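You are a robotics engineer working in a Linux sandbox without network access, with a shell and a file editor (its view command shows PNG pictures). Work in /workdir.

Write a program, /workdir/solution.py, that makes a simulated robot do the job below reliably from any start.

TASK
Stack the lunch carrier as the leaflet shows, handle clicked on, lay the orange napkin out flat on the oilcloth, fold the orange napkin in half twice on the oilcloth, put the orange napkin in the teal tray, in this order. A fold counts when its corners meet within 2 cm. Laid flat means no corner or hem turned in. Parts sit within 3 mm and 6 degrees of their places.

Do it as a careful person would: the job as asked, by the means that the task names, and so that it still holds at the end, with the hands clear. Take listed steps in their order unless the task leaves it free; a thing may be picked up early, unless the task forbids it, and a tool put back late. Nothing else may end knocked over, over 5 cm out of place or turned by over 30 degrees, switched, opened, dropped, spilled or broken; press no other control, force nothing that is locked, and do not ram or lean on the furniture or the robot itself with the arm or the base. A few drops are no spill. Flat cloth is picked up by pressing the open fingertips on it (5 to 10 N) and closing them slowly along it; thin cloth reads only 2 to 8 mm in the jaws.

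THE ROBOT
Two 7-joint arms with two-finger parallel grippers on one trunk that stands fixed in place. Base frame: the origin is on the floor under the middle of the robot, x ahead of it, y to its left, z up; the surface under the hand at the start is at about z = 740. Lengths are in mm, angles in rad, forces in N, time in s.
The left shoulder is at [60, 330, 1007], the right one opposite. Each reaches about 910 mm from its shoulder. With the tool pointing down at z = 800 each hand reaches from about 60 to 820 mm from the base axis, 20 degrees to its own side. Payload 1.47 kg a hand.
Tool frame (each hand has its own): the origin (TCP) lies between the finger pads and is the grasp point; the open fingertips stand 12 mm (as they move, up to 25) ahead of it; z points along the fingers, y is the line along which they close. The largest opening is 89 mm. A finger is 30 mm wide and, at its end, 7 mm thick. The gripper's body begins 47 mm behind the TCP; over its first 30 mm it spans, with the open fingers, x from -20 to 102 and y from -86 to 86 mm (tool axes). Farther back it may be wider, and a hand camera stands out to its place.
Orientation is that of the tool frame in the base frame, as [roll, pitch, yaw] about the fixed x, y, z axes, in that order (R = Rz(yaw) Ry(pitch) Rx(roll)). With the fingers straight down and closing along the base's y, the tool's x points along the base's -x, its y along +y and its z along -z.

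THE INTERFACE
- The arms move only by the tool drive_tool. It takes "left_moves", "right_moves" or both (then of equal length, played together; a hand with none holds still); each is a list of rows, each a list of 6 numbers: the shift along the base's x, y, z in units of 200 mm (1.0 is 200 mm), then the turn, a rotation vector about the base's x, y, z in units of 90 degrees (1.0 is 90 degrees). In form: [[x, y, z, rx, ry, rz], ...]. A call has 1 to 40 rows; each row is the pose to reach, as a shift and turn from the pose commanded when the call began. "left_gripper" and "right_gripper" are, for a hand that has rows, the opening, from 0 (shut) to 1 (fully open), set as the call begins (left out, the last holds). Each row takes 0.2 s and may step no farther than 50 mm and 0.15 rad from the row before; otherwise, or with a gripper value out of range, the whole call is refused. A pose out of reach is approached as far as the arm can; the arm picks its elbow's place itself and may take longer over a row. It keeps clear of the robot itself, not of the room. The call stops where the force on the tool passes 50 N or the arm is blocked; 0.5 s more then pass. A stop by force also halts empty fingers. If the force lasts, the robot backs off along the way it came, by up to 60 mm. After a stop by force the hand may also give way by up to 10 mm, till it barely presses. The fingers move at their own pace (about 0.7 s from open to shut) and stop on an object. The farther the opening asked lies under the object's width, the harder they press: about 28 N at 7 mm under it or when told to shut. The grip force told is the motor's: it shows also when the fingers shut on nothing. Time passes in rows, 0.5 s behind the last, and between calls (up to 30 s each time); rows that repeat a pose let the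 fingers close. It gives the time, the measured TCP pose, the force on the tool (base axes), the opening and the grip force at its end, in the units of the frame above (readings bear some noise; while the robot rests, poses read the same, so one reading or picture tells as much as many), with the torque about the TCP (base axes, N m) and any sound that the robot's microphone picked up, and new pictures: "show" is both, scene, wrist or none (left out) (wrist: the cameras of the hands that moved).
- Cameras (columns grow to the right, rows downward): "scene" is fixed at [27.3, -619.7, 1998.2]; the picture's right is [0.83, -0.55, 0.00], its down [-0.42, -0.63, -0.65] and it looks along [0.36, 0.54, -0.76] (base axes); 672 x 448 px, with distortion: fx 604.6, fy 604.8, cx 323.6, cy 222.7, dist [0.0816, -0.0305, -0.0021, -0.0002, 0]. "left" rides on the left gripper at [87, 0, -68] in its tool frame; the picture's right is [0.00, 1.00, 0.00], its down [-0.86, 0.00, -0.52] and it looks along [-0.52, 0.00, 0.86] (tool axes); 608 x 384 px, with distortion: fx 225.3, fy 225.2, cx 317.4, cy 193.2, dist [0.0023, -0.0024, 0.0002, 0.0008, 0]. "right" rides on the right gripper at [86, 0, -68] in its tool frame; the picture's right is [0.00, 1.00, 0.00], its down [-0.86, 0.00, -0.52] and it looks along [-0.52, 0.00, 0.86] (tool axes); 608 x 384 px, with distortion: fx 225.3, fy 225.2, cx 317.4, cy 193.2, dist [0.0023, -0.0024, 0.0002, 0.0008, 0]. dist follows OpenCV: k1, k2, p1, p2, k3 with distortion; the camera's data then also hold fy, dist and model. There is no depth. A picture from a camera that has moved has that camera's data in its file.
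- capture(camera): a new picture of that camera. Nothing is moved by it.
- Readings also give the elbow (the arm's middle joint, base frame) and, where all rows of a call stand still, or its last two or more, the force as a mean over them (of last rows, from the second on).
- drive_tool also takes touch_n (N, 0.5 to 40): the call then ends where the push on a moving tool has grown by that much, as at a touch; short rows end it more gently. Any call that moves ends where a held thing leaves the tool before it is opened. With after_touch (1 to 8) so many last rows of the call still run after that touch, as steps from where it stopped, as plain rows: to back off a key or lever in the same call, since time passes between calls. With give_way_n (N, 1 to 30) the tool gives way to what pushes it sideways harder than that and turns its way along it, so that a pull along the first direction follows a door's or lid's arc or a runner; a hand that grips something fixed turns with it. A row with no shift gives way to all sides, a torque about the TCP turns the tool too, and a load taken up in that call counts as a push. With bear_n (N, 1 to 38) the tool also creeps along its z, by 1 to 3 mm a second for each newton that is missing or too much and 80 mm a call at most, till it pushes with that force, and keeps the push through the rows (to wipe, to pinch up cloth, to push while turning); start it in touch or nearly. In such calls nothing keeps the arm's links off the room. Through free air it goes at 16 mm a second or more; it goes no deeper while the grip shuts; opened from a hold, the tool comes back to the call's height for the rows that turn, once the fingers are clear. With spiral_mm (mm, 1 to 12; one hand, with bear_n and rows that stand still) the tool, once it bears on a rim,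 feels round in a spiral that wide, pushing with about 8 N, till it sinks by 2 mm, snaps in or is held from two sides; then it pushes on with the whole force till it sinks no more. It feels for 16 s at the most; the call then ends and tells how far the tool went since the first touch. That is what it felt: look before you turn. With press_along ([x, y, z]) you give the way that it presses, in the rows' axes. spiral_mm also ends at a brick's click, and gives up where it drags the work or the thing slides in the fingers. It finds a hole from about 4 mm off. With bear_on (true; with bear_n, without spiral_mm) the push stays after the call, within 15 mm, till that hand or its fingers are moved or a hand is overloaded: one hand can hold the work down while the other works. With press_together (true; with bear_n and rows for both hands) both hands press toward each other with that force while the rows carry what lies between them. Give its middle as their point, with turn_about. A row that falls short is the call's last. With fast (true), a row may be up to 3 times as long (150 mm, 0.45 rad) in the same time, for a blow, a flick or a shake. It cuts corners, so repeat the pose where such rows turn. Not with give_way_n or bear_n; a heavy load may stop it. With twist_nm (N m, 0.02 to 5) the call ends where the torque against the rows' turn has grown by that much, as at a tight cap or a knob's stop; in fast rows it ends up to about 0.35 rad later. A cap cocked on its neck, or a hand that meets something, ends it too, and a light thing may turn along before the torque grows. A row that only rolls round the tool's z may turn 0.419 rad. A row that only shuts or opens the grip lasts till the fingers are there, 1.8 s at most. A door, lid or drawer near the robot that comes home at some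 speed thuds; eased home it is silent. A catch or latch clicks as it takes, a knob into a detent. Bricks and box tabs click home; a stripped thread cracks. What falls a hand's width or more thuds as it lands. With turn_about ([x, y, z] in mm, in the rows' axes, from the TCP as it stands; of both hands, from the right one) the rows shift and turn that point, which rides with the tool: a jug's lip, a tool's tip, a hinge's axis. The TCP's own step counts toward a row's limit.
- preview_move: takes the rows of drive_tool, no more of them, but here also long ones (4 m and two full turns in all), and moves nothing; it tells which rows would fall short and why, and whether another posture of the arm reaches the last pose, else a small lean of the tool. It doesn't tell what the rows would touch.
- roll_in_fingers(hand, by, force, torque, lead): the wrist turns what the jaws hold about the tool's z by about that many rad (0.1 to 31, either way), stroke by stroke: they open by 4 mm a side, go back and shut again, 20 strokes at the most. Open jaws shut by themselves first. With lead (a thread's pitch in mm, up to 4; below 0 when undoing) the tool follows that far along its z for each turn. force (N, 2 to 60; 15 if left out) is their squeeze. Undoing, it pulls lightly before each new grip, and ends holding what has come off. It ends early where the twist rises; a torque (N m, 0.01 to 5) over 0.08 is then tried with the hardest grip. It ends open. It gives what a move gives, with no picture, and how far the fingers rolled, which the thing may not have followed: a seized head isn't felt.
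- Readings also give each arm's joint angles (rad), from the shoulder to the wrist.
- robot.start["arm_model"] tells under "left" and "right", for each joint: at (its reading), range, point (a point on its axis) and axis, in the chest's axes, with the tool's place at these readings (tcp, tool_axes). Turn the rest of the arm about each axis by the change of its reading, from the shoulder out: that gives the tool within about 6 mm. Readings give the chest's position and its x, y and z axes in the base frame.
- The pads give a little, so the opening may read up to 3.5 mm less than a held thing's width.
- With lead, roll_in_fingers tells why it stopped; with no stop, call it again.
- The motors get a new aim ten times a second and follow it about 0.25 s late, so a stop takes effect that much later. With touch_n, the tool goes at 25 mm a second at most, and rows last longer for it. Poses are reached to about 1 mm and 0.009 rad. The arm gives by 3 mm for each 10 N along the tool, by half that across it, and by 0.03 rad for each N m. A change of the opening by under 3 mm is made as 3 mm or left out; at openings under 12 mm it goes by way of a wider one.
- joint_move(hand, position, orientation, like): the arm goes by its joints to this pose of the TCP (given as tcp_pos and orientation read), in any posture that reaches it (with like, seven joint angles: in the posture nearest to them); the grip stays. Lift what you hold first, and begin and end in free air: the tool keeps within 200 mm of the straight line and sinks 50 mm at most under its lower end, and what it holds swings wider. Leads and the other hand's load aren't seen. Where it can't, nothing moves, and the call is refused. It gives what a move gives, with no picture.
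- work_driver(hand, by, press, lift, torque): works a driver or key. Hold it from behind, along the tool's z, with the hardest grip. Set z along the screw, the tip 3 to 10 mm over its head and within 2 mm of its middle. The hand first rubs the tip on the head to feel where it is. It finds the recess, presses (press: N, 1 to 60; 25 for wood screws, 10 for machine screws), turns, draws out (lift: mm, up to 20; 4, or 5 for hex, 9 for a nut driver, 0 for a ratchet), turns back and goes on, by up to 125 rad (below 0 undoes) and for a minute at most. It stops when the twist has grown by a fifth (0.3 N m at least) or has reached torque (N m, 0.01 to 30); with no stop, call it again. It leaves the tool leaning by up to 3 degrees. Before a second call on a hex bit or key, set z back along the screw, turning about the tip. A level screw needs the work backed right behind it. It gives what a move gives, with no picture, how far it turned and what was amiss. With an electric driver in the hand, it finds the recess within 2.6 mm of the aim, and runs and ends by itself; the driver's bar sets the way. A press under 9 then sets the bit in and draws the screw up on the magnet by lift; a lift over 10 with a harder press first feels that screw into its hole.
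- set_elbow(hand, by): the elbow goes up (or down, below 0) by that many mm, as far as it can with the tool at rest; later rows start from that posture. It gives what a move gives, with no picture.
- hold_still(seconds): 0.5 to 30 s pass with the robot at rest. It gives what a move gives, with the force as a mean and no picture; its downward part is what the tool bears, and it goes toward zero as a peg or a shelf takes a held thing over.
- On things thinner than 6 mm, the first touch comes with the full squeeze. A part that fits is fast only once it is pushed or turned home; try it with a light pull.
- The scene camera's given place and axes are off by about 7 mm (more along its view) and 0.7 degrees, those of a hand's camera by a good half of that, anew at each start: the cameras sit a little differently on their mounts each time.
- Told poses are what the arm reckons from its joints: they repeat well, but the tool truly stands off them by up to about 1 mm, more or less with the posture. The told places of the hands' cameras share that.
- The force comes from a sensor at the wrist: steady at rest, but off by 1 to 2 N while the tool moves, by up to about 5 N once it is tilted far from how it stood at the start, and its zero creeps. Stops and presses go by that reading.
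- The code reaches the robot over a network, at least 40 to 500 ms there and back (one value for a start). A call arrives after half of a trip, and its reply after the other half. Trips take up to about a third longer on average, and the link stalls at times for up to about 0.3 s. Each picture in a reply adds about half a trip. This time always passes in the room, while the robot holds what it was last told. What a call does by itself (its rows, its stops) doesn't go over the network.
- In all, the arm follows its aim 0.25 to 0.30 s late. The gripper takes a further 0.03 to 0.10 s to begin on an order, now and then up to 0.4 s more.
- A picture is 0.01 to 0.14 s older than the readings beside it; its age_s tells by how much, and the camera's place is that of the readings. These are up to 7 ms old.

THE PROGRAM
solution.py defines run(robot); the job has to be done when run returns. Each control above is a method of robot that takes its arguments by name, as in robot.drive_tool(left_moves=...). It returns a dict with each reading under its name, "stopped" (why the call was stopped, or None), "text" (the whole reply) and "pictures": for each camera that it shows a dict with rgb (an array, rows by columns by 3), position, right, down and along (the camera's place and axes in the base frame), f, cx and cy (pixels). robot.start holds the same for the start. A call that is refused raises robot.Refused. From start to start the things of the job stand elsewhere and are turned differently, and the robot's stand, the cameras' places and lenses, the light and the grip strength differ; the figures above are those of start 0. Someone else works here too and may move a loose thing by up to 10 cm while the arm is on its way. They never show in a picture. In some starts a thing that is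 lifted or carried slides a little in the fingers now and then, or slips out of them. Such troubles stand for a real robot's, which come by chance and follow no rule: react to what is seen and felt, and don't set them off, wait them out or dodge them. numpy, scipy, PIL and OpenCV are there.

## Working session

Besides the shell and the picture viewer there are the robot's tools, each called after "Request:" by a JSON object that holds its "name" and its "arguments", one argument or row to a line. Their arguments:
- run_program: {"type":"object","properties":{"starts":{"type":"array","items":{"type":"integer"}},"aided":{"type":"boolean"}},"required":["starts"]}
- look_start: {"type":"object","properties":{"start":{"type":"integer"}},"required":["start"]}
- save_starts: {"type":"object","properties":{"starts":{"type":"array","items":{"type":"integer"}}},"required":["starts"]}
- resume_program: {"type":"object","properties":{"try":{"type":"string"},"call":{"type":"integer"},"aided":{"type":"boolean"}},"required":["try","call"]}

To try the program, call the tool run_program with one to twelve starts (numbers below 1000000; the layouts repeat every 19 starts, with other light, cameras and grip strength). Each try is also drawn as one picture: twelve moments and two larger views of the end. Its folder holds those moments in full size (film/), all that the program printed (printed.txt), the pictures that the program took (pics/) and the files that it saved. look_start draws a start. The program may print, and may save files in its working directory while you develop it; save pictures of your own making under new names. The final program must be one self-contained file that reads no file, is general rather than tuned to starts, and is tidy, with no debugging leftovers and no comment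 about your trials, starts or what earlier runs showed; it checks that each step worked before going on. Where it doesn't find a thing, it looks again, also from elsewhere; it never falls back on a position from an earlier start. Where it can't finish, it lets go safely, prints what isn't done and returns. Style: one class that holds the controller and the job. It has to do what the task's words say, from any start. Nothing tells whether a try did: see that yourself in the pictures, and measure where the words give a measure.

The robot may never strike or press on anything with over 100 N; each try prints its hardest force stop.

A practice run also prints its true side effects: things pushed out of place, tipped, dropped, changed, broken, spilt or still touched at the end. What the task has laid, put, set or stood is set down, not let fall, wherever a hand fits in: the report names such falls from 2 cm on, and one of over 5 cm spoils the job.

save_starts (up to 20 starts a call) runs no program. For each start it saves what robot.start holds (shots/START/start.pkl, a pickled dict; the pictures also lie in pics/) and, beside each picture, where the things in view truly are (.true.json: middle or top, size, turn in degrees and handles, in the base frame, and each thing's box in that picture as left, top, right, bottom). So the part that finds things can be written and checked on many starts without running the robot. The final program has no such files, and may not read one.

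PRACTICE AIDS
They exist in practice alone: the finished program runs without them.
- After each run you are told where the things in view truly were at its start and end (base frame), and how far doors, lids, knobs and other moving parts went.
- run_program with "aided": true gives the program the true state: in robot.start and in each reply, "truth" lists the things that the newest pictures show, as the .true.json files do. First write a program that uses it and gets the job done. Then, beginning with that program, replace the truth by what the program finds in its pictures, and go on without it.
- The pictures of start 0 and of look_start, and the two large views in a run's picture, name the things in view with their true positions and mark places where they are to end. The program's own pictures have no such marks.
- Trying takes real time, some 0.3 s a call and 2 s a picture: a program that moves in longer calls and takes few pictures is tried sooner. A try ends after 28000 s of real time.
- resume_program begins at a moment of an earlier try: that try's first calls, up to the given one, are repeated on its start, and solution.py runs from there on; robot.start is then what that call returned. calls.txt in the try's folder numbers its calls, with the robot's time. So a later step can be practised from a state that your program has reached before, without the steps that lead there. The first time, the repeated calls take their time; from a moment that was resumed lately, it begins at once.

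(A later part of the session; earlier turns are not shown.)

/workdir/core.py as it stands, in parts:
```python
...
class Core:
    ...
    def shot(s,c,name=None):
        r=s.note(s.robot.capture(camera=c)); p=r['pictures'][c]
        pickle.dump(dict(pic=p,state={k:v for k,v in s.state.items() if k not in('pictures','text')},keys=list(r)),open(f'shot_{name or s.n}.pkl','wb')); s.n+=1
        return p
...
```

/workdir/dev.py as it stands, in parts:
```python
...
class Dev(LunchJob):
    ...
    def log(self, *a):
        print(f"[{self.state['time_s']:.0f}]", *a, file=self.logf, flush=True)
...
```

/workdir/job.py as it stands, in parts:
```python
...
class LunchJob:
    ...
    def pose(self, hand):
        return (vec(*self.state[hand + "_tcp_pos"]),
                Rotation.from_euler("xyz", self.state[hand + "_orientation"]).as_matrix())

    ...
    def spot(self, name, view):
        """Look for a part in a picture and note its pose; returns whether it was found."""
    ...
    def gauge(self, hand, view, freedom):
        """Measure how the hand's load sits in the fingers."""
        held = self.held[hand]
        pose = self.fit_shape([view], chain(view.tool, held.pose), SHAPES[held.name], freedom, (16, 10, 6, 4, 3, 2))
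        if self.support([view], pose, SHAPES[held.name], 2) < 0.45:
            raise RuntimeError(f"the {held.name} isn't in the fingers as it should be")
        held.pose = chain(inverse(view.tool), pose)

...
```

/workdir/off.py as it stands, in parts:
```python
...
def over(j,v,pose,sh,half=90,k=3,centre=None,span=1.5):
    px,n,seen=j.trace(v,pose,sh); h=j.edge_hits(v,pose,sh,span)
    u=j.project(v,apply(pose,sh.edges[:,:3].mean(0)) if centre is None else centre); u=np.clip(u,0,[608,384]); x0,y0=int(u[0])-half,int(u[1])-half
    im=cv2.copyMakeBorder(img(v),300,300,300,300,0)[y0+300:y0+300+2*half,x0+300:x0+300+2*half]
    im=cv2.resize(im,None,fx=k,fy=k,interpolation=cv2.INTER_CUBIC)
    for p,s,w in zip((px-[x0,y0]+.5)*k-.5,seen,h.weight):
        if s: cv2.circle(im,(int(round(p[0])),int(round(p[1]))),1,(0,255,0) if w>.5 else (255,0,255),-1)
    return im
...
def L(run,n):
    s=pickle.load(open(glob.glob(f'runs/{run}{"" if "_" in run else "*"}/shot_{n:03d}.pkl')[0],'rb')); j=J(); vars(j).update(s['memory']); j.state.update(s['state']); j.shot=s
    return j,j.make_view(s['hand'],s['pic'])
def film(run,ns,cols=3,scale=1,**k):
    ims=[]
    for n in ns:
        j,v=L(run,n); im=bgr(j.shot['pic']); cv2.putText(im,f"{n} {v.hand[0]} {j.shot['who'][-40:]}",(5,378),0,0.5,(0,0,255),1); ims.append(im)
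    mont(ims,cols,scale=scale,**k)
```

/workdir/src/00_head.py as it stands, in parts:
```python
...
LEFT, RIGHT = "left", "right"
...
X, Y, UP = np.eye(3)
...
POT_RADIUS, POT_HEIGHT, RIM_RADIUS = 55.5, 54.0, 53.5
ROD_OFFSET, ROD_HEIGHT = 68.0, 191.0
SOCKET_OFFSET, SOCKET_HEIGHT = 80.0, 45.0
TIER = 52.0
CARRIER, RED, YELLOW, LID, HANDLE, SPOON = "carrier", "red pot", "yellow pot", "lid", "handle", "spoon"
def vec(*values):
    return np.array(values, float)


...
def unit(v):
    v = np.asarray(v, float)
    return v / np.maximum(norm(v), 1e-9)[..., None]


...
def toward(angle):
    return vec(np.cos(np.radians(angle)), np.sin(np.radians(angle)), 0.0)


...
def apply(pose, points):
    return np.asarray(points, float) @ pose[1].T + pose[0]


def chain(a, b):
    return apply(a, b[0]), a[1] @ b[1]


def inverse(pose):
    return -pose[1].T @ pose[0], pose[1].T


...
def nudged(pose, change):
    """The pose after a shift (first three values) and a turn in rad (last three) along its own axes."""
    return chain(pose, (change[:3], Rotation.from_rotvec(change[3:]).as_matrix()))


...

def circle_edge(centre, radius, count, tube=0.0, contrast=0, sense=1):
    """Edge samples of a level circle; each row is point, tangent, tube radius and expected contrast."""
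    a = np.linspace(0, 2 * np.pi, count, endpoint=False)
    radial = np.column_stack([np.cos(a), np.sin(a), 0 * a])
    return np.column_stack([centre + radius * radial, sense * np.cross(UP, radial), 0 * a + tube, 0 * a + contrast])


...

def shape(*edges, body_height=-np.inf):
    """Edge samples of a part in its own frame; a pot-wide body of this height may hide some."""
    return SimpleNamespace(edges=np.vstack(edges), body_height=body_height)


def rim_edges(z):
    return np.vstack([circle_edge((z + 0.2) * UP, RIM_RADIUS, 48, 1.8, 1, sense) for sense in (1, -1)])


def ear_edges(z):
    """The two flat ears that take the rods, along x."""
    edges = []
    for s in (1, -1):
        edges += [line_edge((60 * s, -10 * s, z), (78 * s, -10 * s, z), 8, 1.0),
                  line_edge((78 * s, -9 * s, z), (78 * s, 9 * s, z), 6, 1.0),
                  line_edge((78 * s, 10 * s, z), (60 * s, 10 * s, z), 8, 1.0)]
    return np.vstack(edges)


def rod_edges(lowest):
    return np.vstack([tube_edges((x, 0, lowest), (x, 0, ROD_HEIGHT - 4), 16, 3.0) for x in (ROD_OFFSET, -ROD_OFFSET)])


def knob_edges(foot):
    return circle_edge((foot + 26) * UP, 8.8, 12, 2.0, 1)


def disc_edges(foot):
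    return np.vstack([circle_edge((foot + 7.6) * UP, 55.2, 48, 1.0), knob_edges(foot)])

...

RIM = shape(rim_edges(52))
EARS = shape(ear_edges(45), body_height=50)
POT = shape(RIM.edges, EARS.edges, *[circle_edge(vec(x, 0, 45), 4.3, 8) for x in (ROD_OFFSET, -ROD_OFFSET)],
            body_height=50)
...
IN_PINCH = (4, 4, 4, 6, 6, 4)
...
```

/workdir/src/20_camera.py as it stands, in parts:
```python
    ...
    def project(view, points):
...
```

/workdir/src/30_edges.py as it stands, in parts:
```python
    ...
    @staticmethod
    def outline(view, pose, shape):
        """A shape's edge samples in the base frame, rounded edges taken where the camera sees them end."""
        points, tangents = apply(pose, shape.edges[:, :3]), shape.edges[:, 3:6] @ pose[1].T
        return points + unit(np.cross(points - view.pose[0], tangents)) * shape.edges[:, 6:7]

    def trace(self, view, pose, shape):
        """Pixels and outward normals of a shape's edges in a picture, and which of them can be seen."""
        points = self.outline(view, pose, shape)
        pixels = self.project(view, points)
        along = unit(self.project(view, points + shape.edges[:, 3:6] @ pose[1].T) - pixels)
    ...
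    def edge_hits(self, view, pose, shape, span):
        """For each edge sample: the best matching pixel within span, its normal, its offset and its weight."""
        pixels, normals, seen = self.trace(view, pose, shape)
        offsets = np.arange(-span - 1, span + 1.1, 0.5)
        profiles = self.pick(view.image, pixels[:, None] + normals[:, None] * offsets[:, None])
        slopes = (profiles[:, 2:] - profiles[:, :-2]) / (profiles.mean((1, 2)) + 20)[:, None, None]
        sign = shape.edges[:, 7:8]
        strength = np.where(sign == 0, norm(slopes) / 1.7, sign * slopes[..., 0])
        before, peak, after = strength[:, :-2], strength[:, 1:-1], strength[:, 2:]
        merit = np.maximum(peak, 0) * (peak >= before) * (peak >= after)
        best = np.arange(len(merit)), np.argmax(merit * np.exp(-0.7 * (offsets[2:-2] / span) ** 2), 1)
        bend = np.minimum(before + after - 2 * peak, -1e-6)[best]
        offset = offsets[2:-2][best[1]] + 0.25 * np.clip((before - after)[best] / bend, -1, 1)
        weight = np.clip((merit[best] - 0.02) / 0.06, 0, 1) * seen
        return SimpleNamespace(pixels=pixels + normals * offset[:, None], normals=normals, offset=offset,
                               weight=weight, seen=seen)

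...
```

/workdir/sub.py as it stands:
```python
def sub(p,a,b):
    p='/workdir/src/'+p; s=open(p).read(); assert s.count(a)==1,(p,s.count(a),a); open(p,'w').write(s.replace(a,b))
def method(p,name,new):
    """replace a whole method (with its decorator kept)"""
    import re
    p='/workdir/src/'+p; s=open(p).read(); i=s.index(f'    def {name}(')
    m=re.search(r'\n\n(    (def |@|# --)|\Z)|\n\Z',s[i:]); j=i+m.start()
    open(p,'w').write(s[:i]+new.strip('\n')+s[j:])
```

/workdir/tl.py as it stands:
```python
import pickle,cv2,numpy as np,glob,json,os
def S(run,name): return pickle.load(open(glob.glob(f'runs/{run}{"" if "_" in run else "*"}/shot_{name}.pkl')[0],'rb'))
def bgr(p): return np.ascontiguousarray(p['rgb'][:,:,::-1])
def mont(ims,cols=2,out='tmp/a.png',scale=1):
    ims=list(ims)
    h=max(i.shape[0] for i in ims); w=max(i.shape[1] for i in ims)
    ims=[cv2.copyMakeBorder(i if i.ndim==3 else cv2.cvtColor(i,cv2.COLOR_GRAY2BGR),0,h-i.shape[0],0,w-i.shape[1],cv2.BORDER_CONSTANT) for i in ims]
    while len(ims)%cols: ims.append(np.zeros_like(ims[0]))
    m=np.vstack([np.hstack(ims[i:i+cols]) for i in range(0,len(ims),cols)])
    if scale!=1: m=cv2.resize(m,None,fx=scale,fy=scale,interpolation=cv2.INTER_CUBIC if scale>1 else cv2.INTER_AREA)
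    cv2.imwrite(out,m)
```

Request:
{"name": "run_program", "arguments": {
  "starts": [1,8,12],
  "aided": true
}}

```text
start 1: the program crashed; ended at 118 s after 59 calls; force stops 0; side effects: cantina rice is still touched; picture: runs/009_start1/film.png
truly, at the start (base frame, mm): lunch carrier middle [545.0, 29.0, 835.0], turned -93.0 degrees; red lunch pot middle [378.0, 47.0, 767.0], turned -92.0 degrees; yellow lunch pot middle [700.0, 17.0, 767.0], turned -92.0 degrees; carrier lid middle [470.0, -132.0, 754.0], turned -90.0 degrees; lunch spoon middle [680.0, -181.0, 746.0], turned 93.0 degrees; carrier handle middle [658.0, -104.0, 755.0], turned -3.0 degrees; orange napkin middle [426.0, 572.0, 770.0], its own corners [[468.0, 579.0, 741.0], [479.0, 473.0, 741.0], [488.0, 542.0, 762.0], [380.0, 664.0, 742.0]], 16% lying open; oilcloth top [540.0, 320.0, 740.0], turned -90.0 degrees; lunch tray top [690.0, 640.0, 744.0], turned -90.0 degrees; white stave middle [568.0, -423.0, 814.0], turned -90.0 degrees; blue stave middle [568.0, -345.0, 814.0], turned -90.0 degrees; red stave middle [614.0, -423.0, 814.0], turned -90.0 degrees; white stave middle [614.0, -345.0, 814.0], turned -90.0 degrees; red stave middle [568.0, -267.0, 814.0], turned -90.0 degrees; blue stave middle [660.0, -423.0, 814.0], turned -90.0 degrees; tension hoop middle [444.0, -333.0, 748.0], turned -60.0 degrees
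truly, at the end (base frame, mm): lunch carrier middle [544.0, 29.0, 835.0], turned -93.0 degrees; red lunch pot middle [560.0, 29.0, 815.0], turned -93.0 degrees; yellow lunch pot middle [560.0, 30.0, 863.0], turned -56.0 degrees; carrier lid middle [470.0, -132.0, 754.0], turned -90.0 degrees; lunch spoon middle [680.0, -181.0, 746.0], turned 93.0 degrees; carrier handle middle [658.0, -104.0, 755.0], turned -3.0 degrees; orange napkin middle [426.0, 572.0, 770.0], its own corners [[468.0, 579.0, 741.0], [479.0, 473.0, 741.0], [488.0, 542.0, 762.0], [380.0, 664.0, 742.0]], 16% lying open; oilcloth top [540.0, 320.0, 740.0], turned -90.0 degrees; lunch tray top [690.0, 640.0, 744.0], turned -90.0 degrees; red stave middle [568.0, -267.0, 814.0], turned -90.0 degrees; leaflet middle [889.0, -115.0, 873.0], turned -92.0 degrees; stave board middle [615.0, -345.0, 750.0], turned -90.0 degrees; tension hoop middle [444.0, -333.0, 748.0], turned -60.0 degrees; white stave middle [568.0, -423.0, 814.0], turned -90.0 degrees; red stave middle [614.0, -423.0, 814.0], turned -90.0 degrees; teal tray middle [690.0, 640.0, 755.0], turned -90.0 degrees
oil [539.5 320.4 740. ] 0.0005821465428087127 43.6
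Traceback (most recent call last):
  File "solution.py", line 938, in run
    for n in (RED,YELLOW): j.stack_pot(n)
                           ~~~~~~~~~~~^^^
  File "solution.py", line 884, in stack_pot
    raise RuntimeError(f"the {name} didn't go down the rods")
RuntimeError: the yellow pot didn't go down the rods

start 8: the program crashed; ended at 116 s after 64 calls; force stops 0; side effects: cantina rice is still touched; picture: runs/009_start8/film.png
truly, at the start (base frame, mm): lunch carrier middle [598.0, -80.0, 835.0], turned -90.0 degrees; red lunch pot middle [438.0, -41.0, 767.0], turned -100.0 degrees; yellow lunch pot middle [746.0, -82.0, 767.0], turned -87.0 degrees; carrier lid middle [520.0, -232.0, 754.0], turned -90.0 degrees; lunch spoon middle [756.0, -267.0, 746.0], turned 91.0 degrees; carrier handle middle [741.0, -201.0, 755.0], turned 4.0 degrees; orange napkin middle [519.0, 525.0, 762.0], its own corners [[570.0, 533.0, 740.0], [561.0, 433.0, 741.0], [574.0, 520.0, 788.0], [448.0, 609.0, 754.0]], 18% lying open; oilcloth top [590.0, 220.0, 740.0], turned -90.0 degrees; lunch tray top [740.0, 540.0, 744.0], turned -90.0 degrees; white stave middle [618.0, -523.0, 814.0], turned -90.0 degrees; blue stave middle [618.0, -445.0, 814.0], turned -90.0 degrees; tension hoop middle [494.0, -433.0, 748.0], turned -60.0 degrees; red stave middle [618.0, -367.0, 814.0], turned -90.0 degrees; red stave middle [664.0, -523.0, 814.0], turned -90.0 degrees; white stave middle [664.0, -445.0, 814.0], turned -90.0 degrees; blue stave middle [664.0, -367.0, 814.0], turned -90.0 degrees
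truly, at the end (base frame, mm): lunch carrier middle [598.0, -80.0, 835.0], turned -90.0 degrees; red lunch pot middle [613.0, -79.0, 815.0], turned -90.0 degrees; yellow lunch pot middle [612.0, -78.0, 863.0], turned -60.0 degrees; carrier lid middle [520.0, -232.0, 754.0], turned -90.0 degrees; lunch spoon middle [756.0, -267.0, 746.0], turned 91.0 degrees; carrier handle middle [741.0, -201.0, 755.0], turned 4.0 degrees; orange napkin middle [519.0, 525.0, 762.0], its own corners [[570.0, 533.0, 740.0], [561.0, 433.0, 741.0], [574.0, 520.0, 788.0], [448.0, 609.0, 754.0]], 18% lying open; oilcloth top [590.0, 220.0, 740.0], turned -90.0 degrees; lunch tray top [740.0, 540.0, 744.0], turned -90.0 degrees; red stave middle [618.0, -367.0, 814.0], turned -90.0 degrees; blue stave middle [664.0, -367.0, 814.0], turned -90.0 degrees; white stave middle [710.0, -367.0, 814.0], turned -90.0 degrees; white stave middle [664.0, -445.0, 814.0], turned -90.0 degrees; red stave middle [710.0, -445.0, 814.0], turned -90.0 degrees; stave board middle [665.0, -445.0, 750.0], turned -90.0 degrees; tension hoop middle [494.0, -433.0, 748.0], turned -60.0 degrees
oil [589.9 219.8 740. ] -0.03176564768678034 39.6
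Traceback (most recent call last):
  File "solution.py", line 938, in run
    for n in (RED,YELLOW): j.stack_pot(n)
                           ~~~~~~~~~~~^^^
  File "solution.py", line 884, in stack_pot
    raise RuntimeError(f"the {name} didn't go down the rods")
RuntimeError: the yellow pot didn't go down the rods

start 12: the program ran to its end; ended at 170 s after 76 calls; force stops 0; side effects: none; picture: runs/009_start12/film.png
truly, at the start (base frame, mm): lunch carrier middle [551.0, 23.0, 835.0], turned 91.0 degrees; red lunch pot middle [391.0, 30.0, 767.0], turned -99.0 degrees; yellow lunch pot middle [702.0, 20.0, 767.0], turned -90.0 degrees; carrier lid middle [470.0, -132.0, 754.0], turned -90.0 degrees; lunch spoon middle [699.0, -185.0, 746.0], turned 99.0 degrees; carrier handle middle [621.0, -107.0, 749.0], turned -9.0 degrees; orange napkin middle [457.0, 603.0, 759.0], its own corners [[503.0, 614.0, 741.0], [500.0, 485.0, 741.0], [505.0, 627.0, 769.0], [373.0, 722.0, 754.0]], 21% lying open; oilcloth top [540.0, 320.0, 740.0], turned -90.0 degrees; lunch tray top [690.0, 640.0, 744.0], turned -90.0 degrees; red stave middle [568.0, -267.0, 814.0], turned -90.0 degrees; blue stave middle [614.0, -267.0, 814.0], turned -90.0 degrees; white stave middle [660.0, -267.0, 814.0], turned -90.0 degrees
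truly, at the end (base frame, mm): lunch carrier middle [551.0, 22.0, 835.0], turned 92.0 degrees; red lunch pot middle [534.0, 23.0, 815.0], turned -88.0 degrees; yellow lunch pot middle [531.0, 26.0, 865.0], turned -42.0 degrees; carrier lid middle [470.0, -132.0, 754.0], turned -90.0 degrees; lunch spoon middle [699.0, -185.0, 746.0], turned 99.0 degrees; carrier handle middle [621.0, -107.0, 749.0], turned -9.0 degrees; orange napkin middle [457.0, 603.0, 759.0], its own corners [[503.0, 614.0, 741.0], [500.0, 485.0, 741.0], [505.0, 627.0, 769.0], [373.0, 722.0, 754.0]], 21% lying open; oilcloth top [540.0, 320.0, 740.0], turned -90.0 degrees; lunch tray top [690.0, 640.0, 744.0], turned -90.0 degrees; red stave middle [568.0, -267.0, 814.0], turned -90.0 degrees; blue stave middle [614.0, -267.0, 814.0], turned -90.0 degrees; white stave middle [660.0, -267.0, 814.0], turned -90.0 degrees; teal tray middle [690.0, 640.0, 755.0], turned -90.0 degrees; leaflet middle [907.0, -94.0, 873.0], turned -91.0 degrees; blue stave middle [568.0, -345.0, 814.0], turned -90.0 degrees; white stave middle [614.0, -345.0, 814.0], turned -90.0 degrees
oil [540. 319. 740.] -0.08166845060245854 46.7
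```

```bash
cd /workdir && cat > lg <<'E'
#!/bin/bash
# lg run from to
grep -v "text: \(left\|right\) joints allow a turn about the tool's z of: \[[-0-9., ]*\]\( | right joints.*\]\)\?$" runs/$1*/log.txt | awk -v a=${2:-0} -v b=${3:-99999} '{t=substr($1,2)+0} t>=a&&t<=b' | sed -e 's/  */ /g' -e 's/\[ /[/g' $( [ -z "$J" ] && echo '-e s/.j.\[[^]]*\]$//' ) | cut -c1-${W:-200}
E
chmod +x lg; ./lg 009_start1/ 44; python -c "
from off import *
film('009_start1',range(9,18))"
```

```text
grep: runs/009_start1/*/log.txt: No such file or directory
```

View /workdir/tmp/a.png

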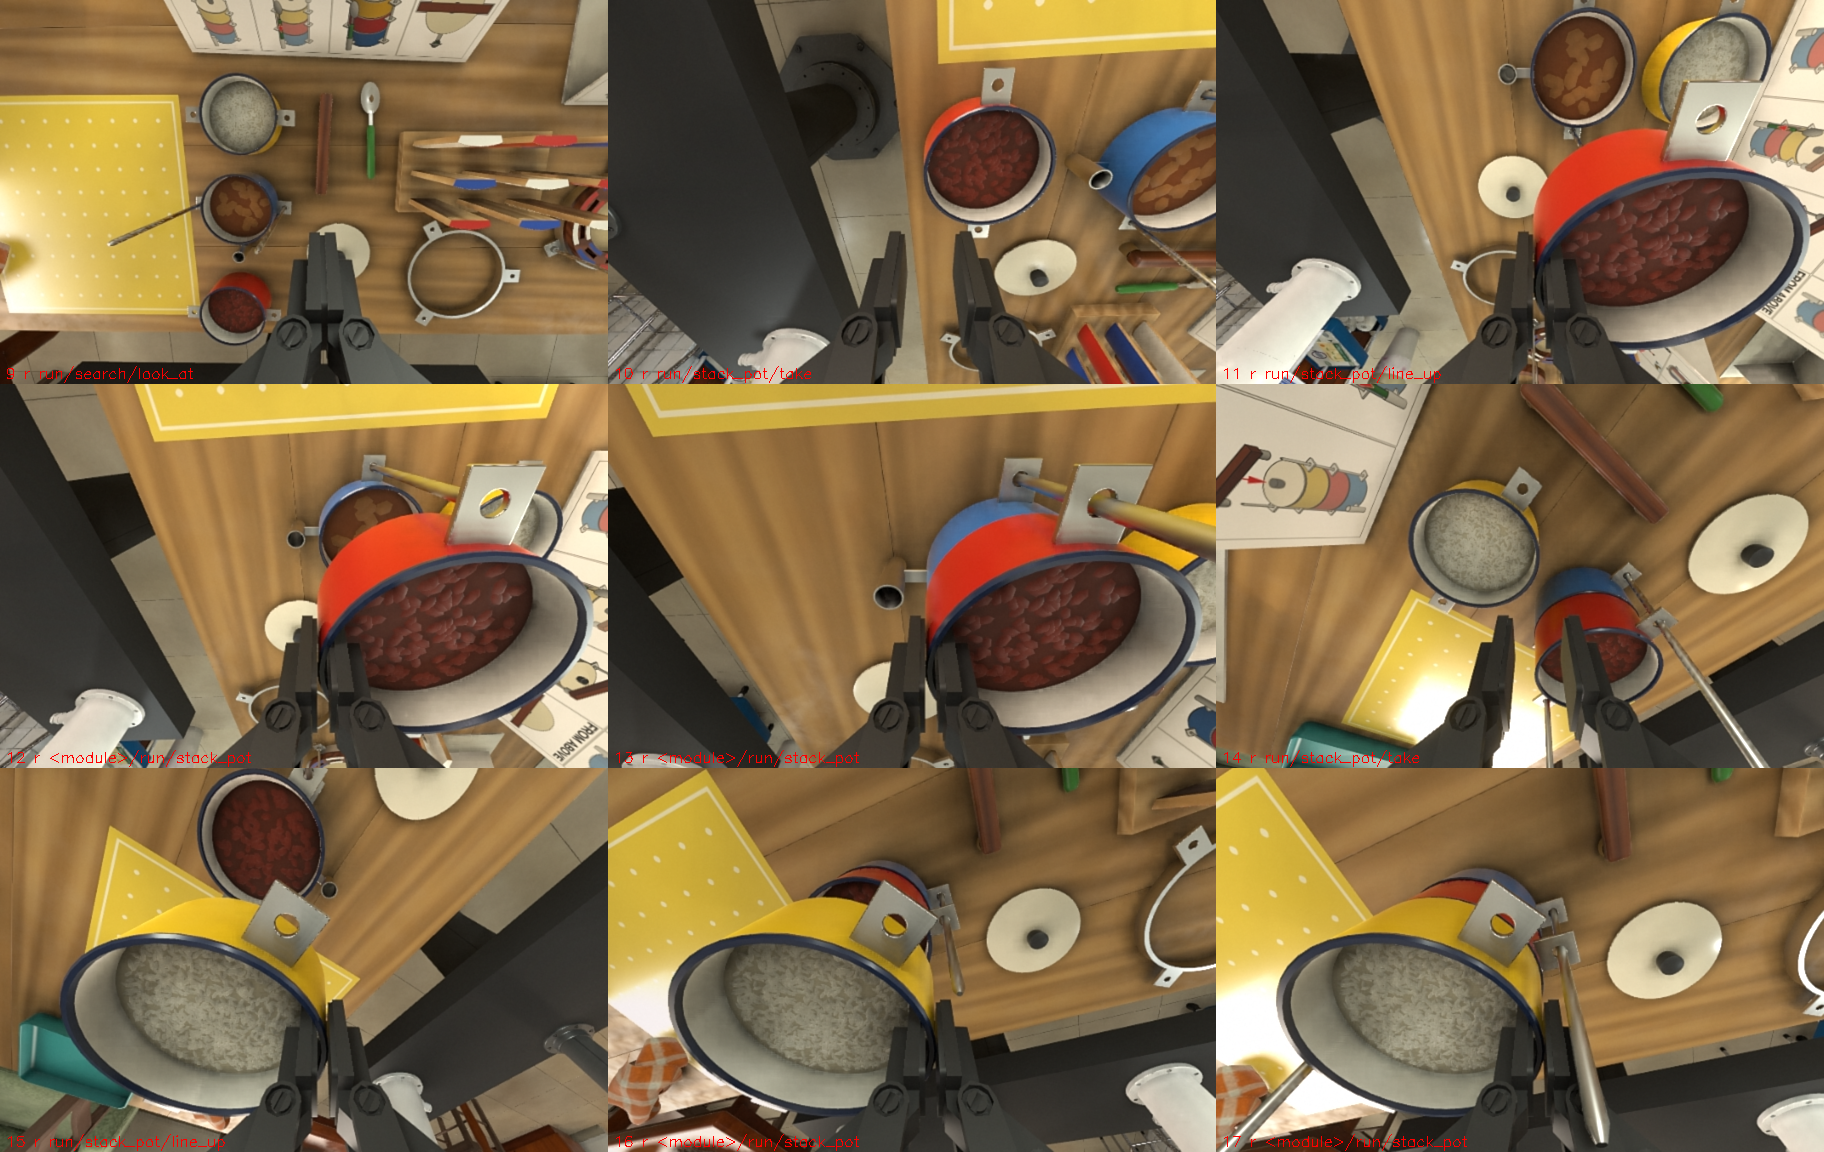

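```bash
cd /workdir && sed -i 's#runs/$1\*/log.txt#runs/$1/log.txt#' lg; ./lg 009_start1 44; ./lg 009_start12 44 | grep -E "gauge|spot|stack_pot"
```

```text
[44] look_at/travel r 4 [434.9 206.1 1005.2] F [0.1 0. -0.1] gap 0.0
[44] LOOK 006 right run/calibrate/look_at
[48] look_at/travel r 17 [590.8 -99.9 1039.6] F [0.5 0.3 -0.1] gap 0.0
[48] LOOK 007 right run/search/look_at
[48] spot carrier True (array([561.3, 27.8, 740.1]), np.float64(86.9))
[50] look_at/travel r 3 [589.6 -100.5 1040.3] F [0.1 0.4 0.2] gap 0.0
[50] LOOK 008 right run/search/look_at
[50] spot yellow pot True (array([699.5, 17.4, 740.3]), np.float64(87.9))
[52] look_at/travel r 3 [589.5 -99.1 1040.4] F [0. 0. -0.2] gap 0.0
[52] LOOK 009 right run/search/look_at
[52] spot red pot True (array([377.8, 47.6, 739.9]), np.float64(87.2))
[58] take/travel r 20 [325.9 49.7 908.2] F [0.2 -0.5 -0.3] gap 24.0
[58] LOOK 010 right run/stack_pot/take
[58] spot red pot True (array([378.3, 47.2, 739.8]), np.float64(87.7))
[60] stack_pot/take r 6 [326.1 49.4 829.1] F [-0.3 0.1 0.1] gap 24.0
[63] stack_pot/take r 2 [325.8 48.9 798.2] F [0.3 -0.3 0.3] gap 24.0 {'touch_n': 6}
[64] take/set_gap r 2 [325.5 48.7 798.2] F [-0.6 -0.5 0. ] gap 5.2
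[66] stack_pot/take r 2 [326. 49.2 814. ] F [0.3 0.3 -3.2] gap 5.2
[68] run/stack_pot r 10 [325.5 49. 1004.7] F [0. 0.3 -2.5] gap 5.2
[70] line_up/travel r 7 [505.7 -39.6 1001.2] F [0.3 0. -3.2] gap 5.2
[70] LOOK 011 right run/stack_pot/line_up
[70] gauge red pot [-1.9 -2.7 -1.2] [0.1 0.8 0.3] support 0.87
[70] spot carrier True (array([561.7, 28.2, 741.1]), np.float64(87.2))
[74] run/stack_pot r 8 [505.8 31.6 954.8] F [-0.1 0. -3. ] gap 5.2
[75] stack_pot/settle r 2 [506. 32.4 954.9] F [0.1 0. -2.8] gap 5.2
[76] stack_pot/settle r 2 [505.7 31.1 953.8] F [0.1 0.2 -2.7] gap 5.2
[77] stack_pot/settle r 2 [506.1 32.2 955.2] F [-0.1 0.2 -3.1] gap 5.2
[77] LOOK 012 right <module>/run/stack_pot
[83] run/stack_pot r 14 [506.8 31.8 846.3] F [0.2 0.3 -2.4] gap 5.2 {'touch_n': 4} STOP stopped in row 14 (right hand): the force on the tool changed by as much as was asked; the commanded pose now li
[83] text: right joints allow a turn about the tool's z of: [3.84, -2.793] | stopped in row 14 (right hand): the force on the tool changed by as much as was asked; the commanded pose now lies on the r
[83] LOOK 013 right <module>/run/stack_pot
[85] let_go/set_gap r 2 [506.8 31.8 846.3] F [0. -0.1 -0.1] gap 24.0
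[87] stack_pot/let_go r 4 [506.8 31.9 906.5] F [0.2 -0.4 -0.1] gap 24.0
[93] take/travel r 28 [656.5 -13.1 909.1] F [0.1 -0.2 -0.4] gap 24.0
[93] LOOK 014 right run/stack_pot/take
[93] spot yellow pot True (array([698.7, 17.4, 740.3]), np.float64(88.0))
[96] stack_pot/take r 6 [656.2 -13.8 829.4] F [0. 0.1 -0.3] gap 24.0
[98] stack_pot/take r 2 [655.6 -12.2 799.4] F [0.3 -0.1 -0.1] gap 24.0 {'touch_n': 6}
[100] take/set_gap r 2 [655.7 -12.3 799.6] F [0.4 -0.4 -0.3] gap 5.2
[101] stack_pot/take r 2 [655.7 -12.7 814.3] F [-0.1 0. -2.8] gap 5.2
[104] run/stack_pot r 10 [648.8 -16.6 1005.4] F [0.3 0.2 -2.9] gap 5.2
[107] line_up/travel r 7 [478.7 56.8 1002.5] F [0.3 -0.2 -3.1] gap 5.2
[107] LOOK 015 right run/stack_pot/line_up
[107] gauge yellow pot [1.4 1.4 -0.4] [0.5 0.3 1.8] support 0.92
[107] spot carrier True (array([558.8, 30.1, 736.9]), np.float64(124.2))
[110] run/stack_pot r 10 [541.2 -19.7 950.2] F [0.1 -0.2 -3. ] gap 5.2
[111] stack_pot/settle r 2 [542.1 -19.4 950.2] F [0.3 -0.3 -3.3] gap 5.2
[113] stack_pot/settle r 2 [542.1 -19.5 950.3] F [0.1 0.1 -3.3] gap 5.2
[114] stack_pot/settle r 2 [541.1 -20.3 950.5] F [0.3 -0.4 -3. ] gap 5.2
[114] LOOK 016 right <module>/run/stack_pot
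[118] run/stack_pot r 8 [542.1 -19.5 895.6] F [0. -0.1 -2.2] gap 5.2 {'touch_n': 4} STOP stopped in row 8 (right hand): the force on the tool changed by as much as was asked; the commanded pose now li
[118] text: right joints allow a turn about the tool's z of: [2.094, -4.538] | stopped in row 8 (right hand): the force on the tool changed by as much as was asked; the commanded pose now lies on the 
[118] LOOK 017 right <module>/run/stack_pot
[52] spot carrier True (array([534.2, 21.2, 740. ]), np.float64(-88.5))
[55] spot yellow pot True (array([702.2, 18.5, 740.2]), np.float64(89.8))
[57] spot red pot False False
[62] spot red pot True (array([391.3, 29.3, 740. ]), np.float64(80.8))
[70] LOOK 011 right run/stack_pot/take
[70] spot red pot True (array([391.9, 28.8, 740.3]), np.float64(80.3))
[73] stack_pot/take r 6 [340.9 37.5 828.4] F [-0.2 0.3 0.2] gap 24.1
[76] stack_pot/take r 2 [339.9 37.4 799.9] F [0.1 0.1 0.3] gap 24.1 {'touch_n': 6}
[79] stack_pot/take r 2 [339.8 36.9 814.5] F [-0.3 0.4 -2.6] gap 5.2
[82] run/stack_pot r 10 [339.4 36.8 1005.4] F [-0.4 0.3 -2.9] gap 5.2
[84] LOOK 012 right run/stack_pot/line_up
[84] gauge red pot [-1.4 -0.8 -1.8] [0.4 0.5 -0.6] support 0.91
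[84] spot carrier True (array([534.4, 20.8, 741.1]), np.float64(-88.9))
[88] run/stack_pot r 8 [480.4 20. 955.5] F [-0.2 0.1 -2.4] gap 5.2
[89] stack_pot/settle r 2 [480.3 20.2 955.7] F [-0.2 0.3 -2.6] gap 5.2
[90] stack_pot/settle r 2 [480.2 19.9 955.8] F [0. 0.2 -2.7] gap 5.2
[92] stack_pot/settle r 2 [480.2 19.9 955.7] F [-0.2 0.2 -2.4] gap 5.2
[92] LOOK 013 right <module>/run/stack_pot
[98] run/stack_pot r 14 [480.1 19.6 855. ] F [-0.3 0. -1.2] gap 5.2 {'touch_n': 4} STOP stopped in row 14 (right hand): the force on the tool changed by as much as was asked; the commanded pose now li
[98] LOOK 014 right <module>/run/stack_pot
[102] stack_pot/let_go r 4 [480. 19.9 915.1] F [-0.5 0.2 -0.4] gap 24.1
[106] LOOK 015 right run/stack_pot/take
[106] spot yellow pot True (array([702.7, 18.8, 740.2]), np.float64(90.0))
[109] stack_pot/take r 6 [657.4 -7.9 828.5] F [-0.2 0.5 0.2] gap 24.1
[111] stack_pot/take r 2 [657.4 -7.5 799.1] F [-0.3 0.4 0.6] gap 24.1 {'touch_n': 6}
[114] stack_pot/take r 2 [656.7 -8. 814.1] F [-0.1 0.3 -2.7] gap 5.2
[117] run/stack_pot r 10 [646. -13.8 1005.1] F [-0.5 0.2 -2.6] gap 5.2
[120] LOOK 016 right run/stack_pot/line_up
[120] gauge yellow pot [-0.9 -1.3 -1.1] [0.1 0.7 -1.8] support 0.88
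[120] spot carrier False False
[125] spot carrier True (array([531.4, 22. , 734.2]), np.float64(-89.3))
[131] LOOK 018 right run/stack_pot/line_up
[131] gauge yellow pot [-0.2 -0.3 -0.9] [0.1 0.1 0. ] support 0.86
[131] spot carrier False False
[137] spot carrier True (array([531.8, 21.6, 734.5]), np.float64(-89.2))
[143] LOOK 020 right run/stack_pot/line_up
[143] gauge yellow pot [-6.8 3.6 2.1] [-1.3 7.4 -9.9] support 0.54
[143] spot carrier True (array([533.4, 21.6, 737.1]), np.float64(-57.5))
[148] run/stack_pot r 12 [521.1 -27.9 944.8] F [-0.4 0.1 -2.6] gap 5.2
[149] stack_pot/settle r 2 [522. -27.6 947. ] F [-0.4 0.1 -2.4] gap 5.2
[150] stack_pot/settle r 2 [520.3 -27. 946.9] F [-0.1 0.1 -2.6] gap 5.2
[152] stack_pot/settle r 2 [521.6 -27.7 946.8] F [-0.4 0.1 -2.5] gap 5.2
[152] LOOK 021 right <module>/run/stack_pot
[156] run/stack_pot r 8 [520.5 -28.4 902.2] F [-0.5 0. -2.3] gap 5.2 {'touch_n': 4} STOP stopped in row 8 (right hand): the force on the tool changed by as much as was asked; the commanded pose now li
[156] LOOK 022 right <module>/run/stack_pot
[160] stack_pot/let_go r 4 [520.8 -28.4 962.1] F [0. 0.3 -0.2] gap 24.1
[169] spot carrier True (array([534. , 21.3, 739.1]), np.float64(-87.0))
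```

```bash
cd /workdir && grep -m1 "text:.*stopped" runs/009_start1/log.txt | cut -c1-500; cat > t3.py <<'E'
from off import *
ims=[]
for run,n in (('009_start1',11),('009_start1',15),('009_start12',12),('009_start12',20)):
    j,v=L(run,n); h=j.held[RIGHT]; p0=chain(v.tool,h.pose); old=h.pose
    j.gauge(RIGHT,v,IN_PINCH); p=chain(v.tool,h.pose); print(old[0],h.pose[0],j.mount[RIGHT][:3])
    ims.append(over(j,v,p,POT,165,2.7,centre=p[0]+[0,0,62]))
mont(ims,2)
E
python t3.py
```

```text
[83]    text: right joints allow a turn about the tool's z of: [3.84, -2.793] | stopped in row 14 (right hand): the force on the tool changed by as much as was asked; the commanded pose now lies on the row's line, as far along as the tool got
[ 0.36 52.65 58.58] [-1.59 55.31 59.78] [-1.45 -1.94  9.52]
[  0.63 -52.27  59.33] [ -1.36 -52.06  59.67] [-1.45 -1.94  9.52]
[-0.11 52.81 59.5 ] [-1.54 53.6  61.26] [0.35 2.47 6.01]
[-2.13 53.44 60.99] [-5.97 46.79 58.74] [0.35 2.47 6.01]
```

View /workdir/tmp/a.png

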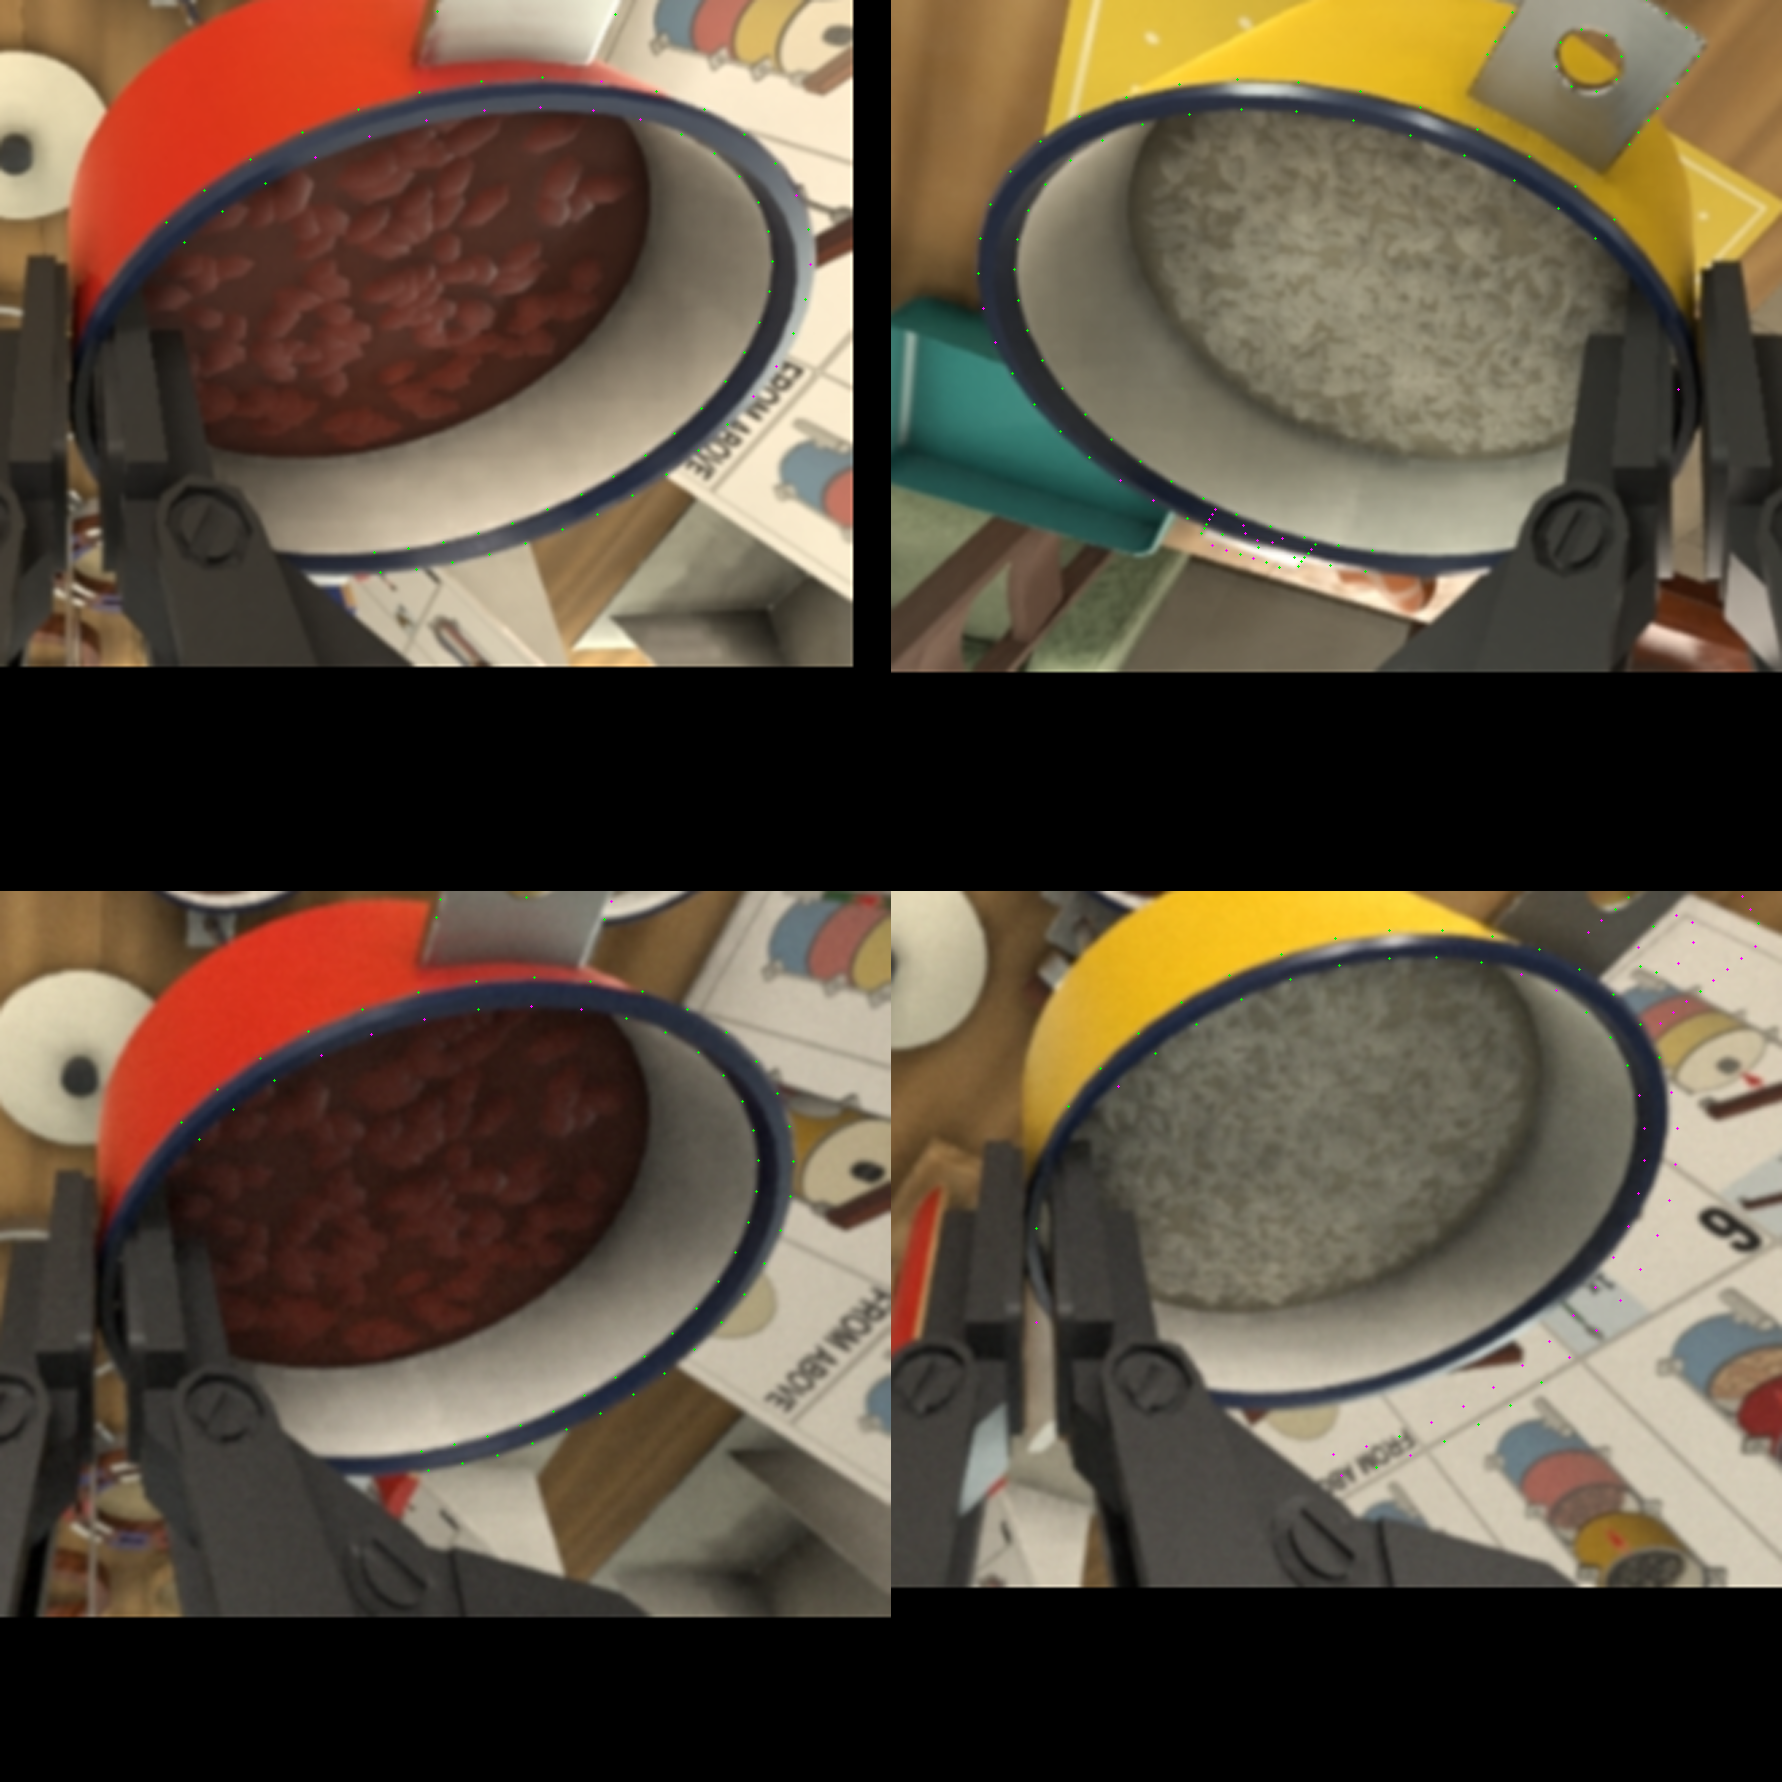

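```bash
cd /workdir && python - <<'E'
from sub import *
s=open('src/00_head.py').read()
i=s.index('def circle_edge'); j=s.index('def shape(')
s=s[:i]+'''def edge_rows(points, tangents, tube, section, contrast):
    """Edge samples: point, tangent, rounding radius, half width and height of the section, expected contrast.

    Seen from above, the outside lies to the right of the tangent. A contrast of 1 wants it redder or
    brighter than the inside, and 0 takes any change of colour.
    """
    return np.column_stack([points, tangents + 0 * points, np.tile([tube, *section, contrast], (len(points), 1))])


def circle_edge(centre, radius, count, tube=0.0, section=(0, 0), contrast=0, sense=1):
    radial = np.array([toward(angle) for angle in np.arange(count) * 360 / count])
    return edge_rows(centre + radius * radial, sense * np.cross(UP, radial), tube, section, contrast)


def line_edge(start, end, count, tube=0.0, section=(0, 0), contrast=0):
    points = np.linspace(start, end, 2 * count + 1)[1::2]
    return edge_rows(points, unit(np.subtract(end, start)), tube, section, contrast)


def both_sides(start, end, count, **profile):
    return np.vstack([line_edge(start, end, count, **profile), line_edge(end, start, count, **profile)])


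'''+s[j:]
i=s.index('def rim_edges'); j=s.index('RIM = shape')
s=s[:i]+'''def rim_edges(z):
    return np.vstack([circle_edge(z * UP, RIM_RADIUS, 48, section=(1.4, 1.8), contrast=1, sense=s) for s in (1, -1)])


def ear_edges(z):
    """The two flat ears that take the rods, along x."""
    ring = vec((59, -11, 0), (79, -11, 0), (79, 11, 0), (59, 11, 0))
    return np.vstack([line_edge(s * a + z * UP, s * b + z * UP, 8, section=(0, 1))
                      for s in (1, -1) for a, b in zip(ring, ring[1:])])


def rod_edges(lowest):
    return np.vstack([both_sides((x, 0, lowest), (x, 0, ROD_HEIGHT - 12), 16, tube=3) for x in (ROD_OFFSET, -ROD_OFFSET)])


def knob_edges(foot):
    return circle_edge((foot + 26) * UP, 8.8, 12, tube=2, contrast=1)


def disc_edges(foot):
    return np.vstack([circle_edge((foot + 7.6) * UP, 55.2, 48, tube=1), knob_edges(foot)])


'''+s[j:]
s=s.replace('TIER = 52.0','TIER = 48.0')
open('src/00_head.py','w').write(s)
method('30_edges.py','outline','''
    def outline(view, pose, shape):
        """A shape's edge samples in the base frame, each moved to where the camera sees its section end."""
        points, tangents, (tube, width, height, _) = shape.edges[:, :3], shape.edges[:, 3:6], shape.edges[:, 6:].T
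        outward = unit(np.cross(points - apply(inverse(pose), view.pose[0]), tangents))
        side = np.cross(tangents, UP)
        return apply(pose, points + outward * tube[:, None] + UP * (height * np.sign(outward[:, 2]))[:, None]
                     + side * (width * np.sign((outward * side).sum(1)))[:, None])
''')
sub('30_edges.py','shape.edges[:, 7:8]','shape.edges[:, 9:]')
E
cat > t3.py <<'E'
from off import *
D=[]
for run in ('009_start1','009_start8','009_start12'):
    for f in sorted(glob.glob(f'runs/{run}/shot_*.pkl')):
        j,v=L(run,int(f[-7:-4])); h=j.held[RIGHT]
        if h and 'line_up' in j.shot['who'] and abs(h.pose[0][0])<1 : D.append((j,v,chain(v.tool,h.pose),1))
        if j.shot['who'].endswith('take'):
            n=RED if len(j.stack)==1 else YELLOW; j.spot(n,v); D.append((j,v,j.parts[n],0))
print(len(D))
def mk(r,z,hw,hh,ez,ew,el,eh,hr,ho):
    ring = vec((59, -ew, 0), (el, -ew, 0), (el, ew, 0), (59, ew, 0))
    return shape(*[circle_edge(z*UP,r,72,section=(hw,hh),contrast=1,sense=s) for s in (1,-1)],
      *[line_edge(s*a+ez*UP,s*b+ez*UP,10,section=(0,eh)) for s in (1,-1) for a,b in zip(ring,ring[1:])],
      *[circle_edge(vec(x,0,ez),hr,16,section=(0,eh),sense=-1) for x in (ho,-ho)],body_height=54)
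x=np.r_[53.5,52.2,1.4,1.8,45,11,79,1,4.3,68,np.zeros(6*len(D))]; x0=x.copy()
P=lambda y,k: nudged(D[k][2],y[10+6*k:16+6*k]*[1,1,1,.01,.01,.01])
for span in (6,4,3,2,2):
    H=[d[0].edge_hits(d[1],P(x,k),mk(*x[:10]),span) for k,d in enumerate(D)]
    def f(y):
        sh=mk(*y[:10]); e=[((d[0].project(d[1],d[0].outline(d[1],P(y,k),sh))-H[k].pixels)*H[k].normals).sum(1)*H[k].weight for k,d in enumerate(D)]
        e+=[y[10+6*k:16+6*k]*([.3,.3,.3,.3,.3,.3] if d[3] else [.1,.1,3,10,10,.1]) for k,d in enumerate(D)]
        return np.concatenate(e+[[(y[9]-68)*10,(y[1]+y[3]-54)*10]])
    r=least_squares(f,x,loss='cauchy',f_scale=span/5,max_nfev=10); x=r.x
print(x[:10],np.median(abs(r.fun[r.fun!=0])))
ims=[]
for k,d in enumerate(D):
    p=P(x,k)
    if d[3]:
        print(chain(inverse(d[1].tool),d[2])[0],chain(inverse(d[1].tool),p)[0],np.degrees(x[13+6*k:16+6*k]/100))
        ims.append(over(d[0],d[1],p,mk(*x[:10]),170,2.5,centre=p[0]+[0,0,50]))
mont(ims[:2],2)
E
python t3.py
```

```text
12
[53.14 52.99  1.45  1.01 45.62 10.92 78.48 -0.06  3.99 67.62] 0.2227269156427022
[ 0.36 52.65 58.58] [ 0.37 53.3  58.66] [0.35 0.13 0.35]
[  0.63 -52.27  59.33] [ -0.56 -51.71  59.75] [0.31 0.37 1.77]
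[-0.12 52.86 58.8 ] [-0.16 54.14 60.2 ] [-0.42 -0.16 -0.  ]
[  0.74 -52.05  59.95] [  0.26 -51.09  60.7 ] [0.53 0.38 0.89]
[-0.11 52.81 59.5 ] [-0.35 52.11 60.53] [ 0.59  0.07 -0.62]
[-0.42 52.59 59.05] [-0.98 53.88 61.21] [-0.22 -0.17 -0.18]
```

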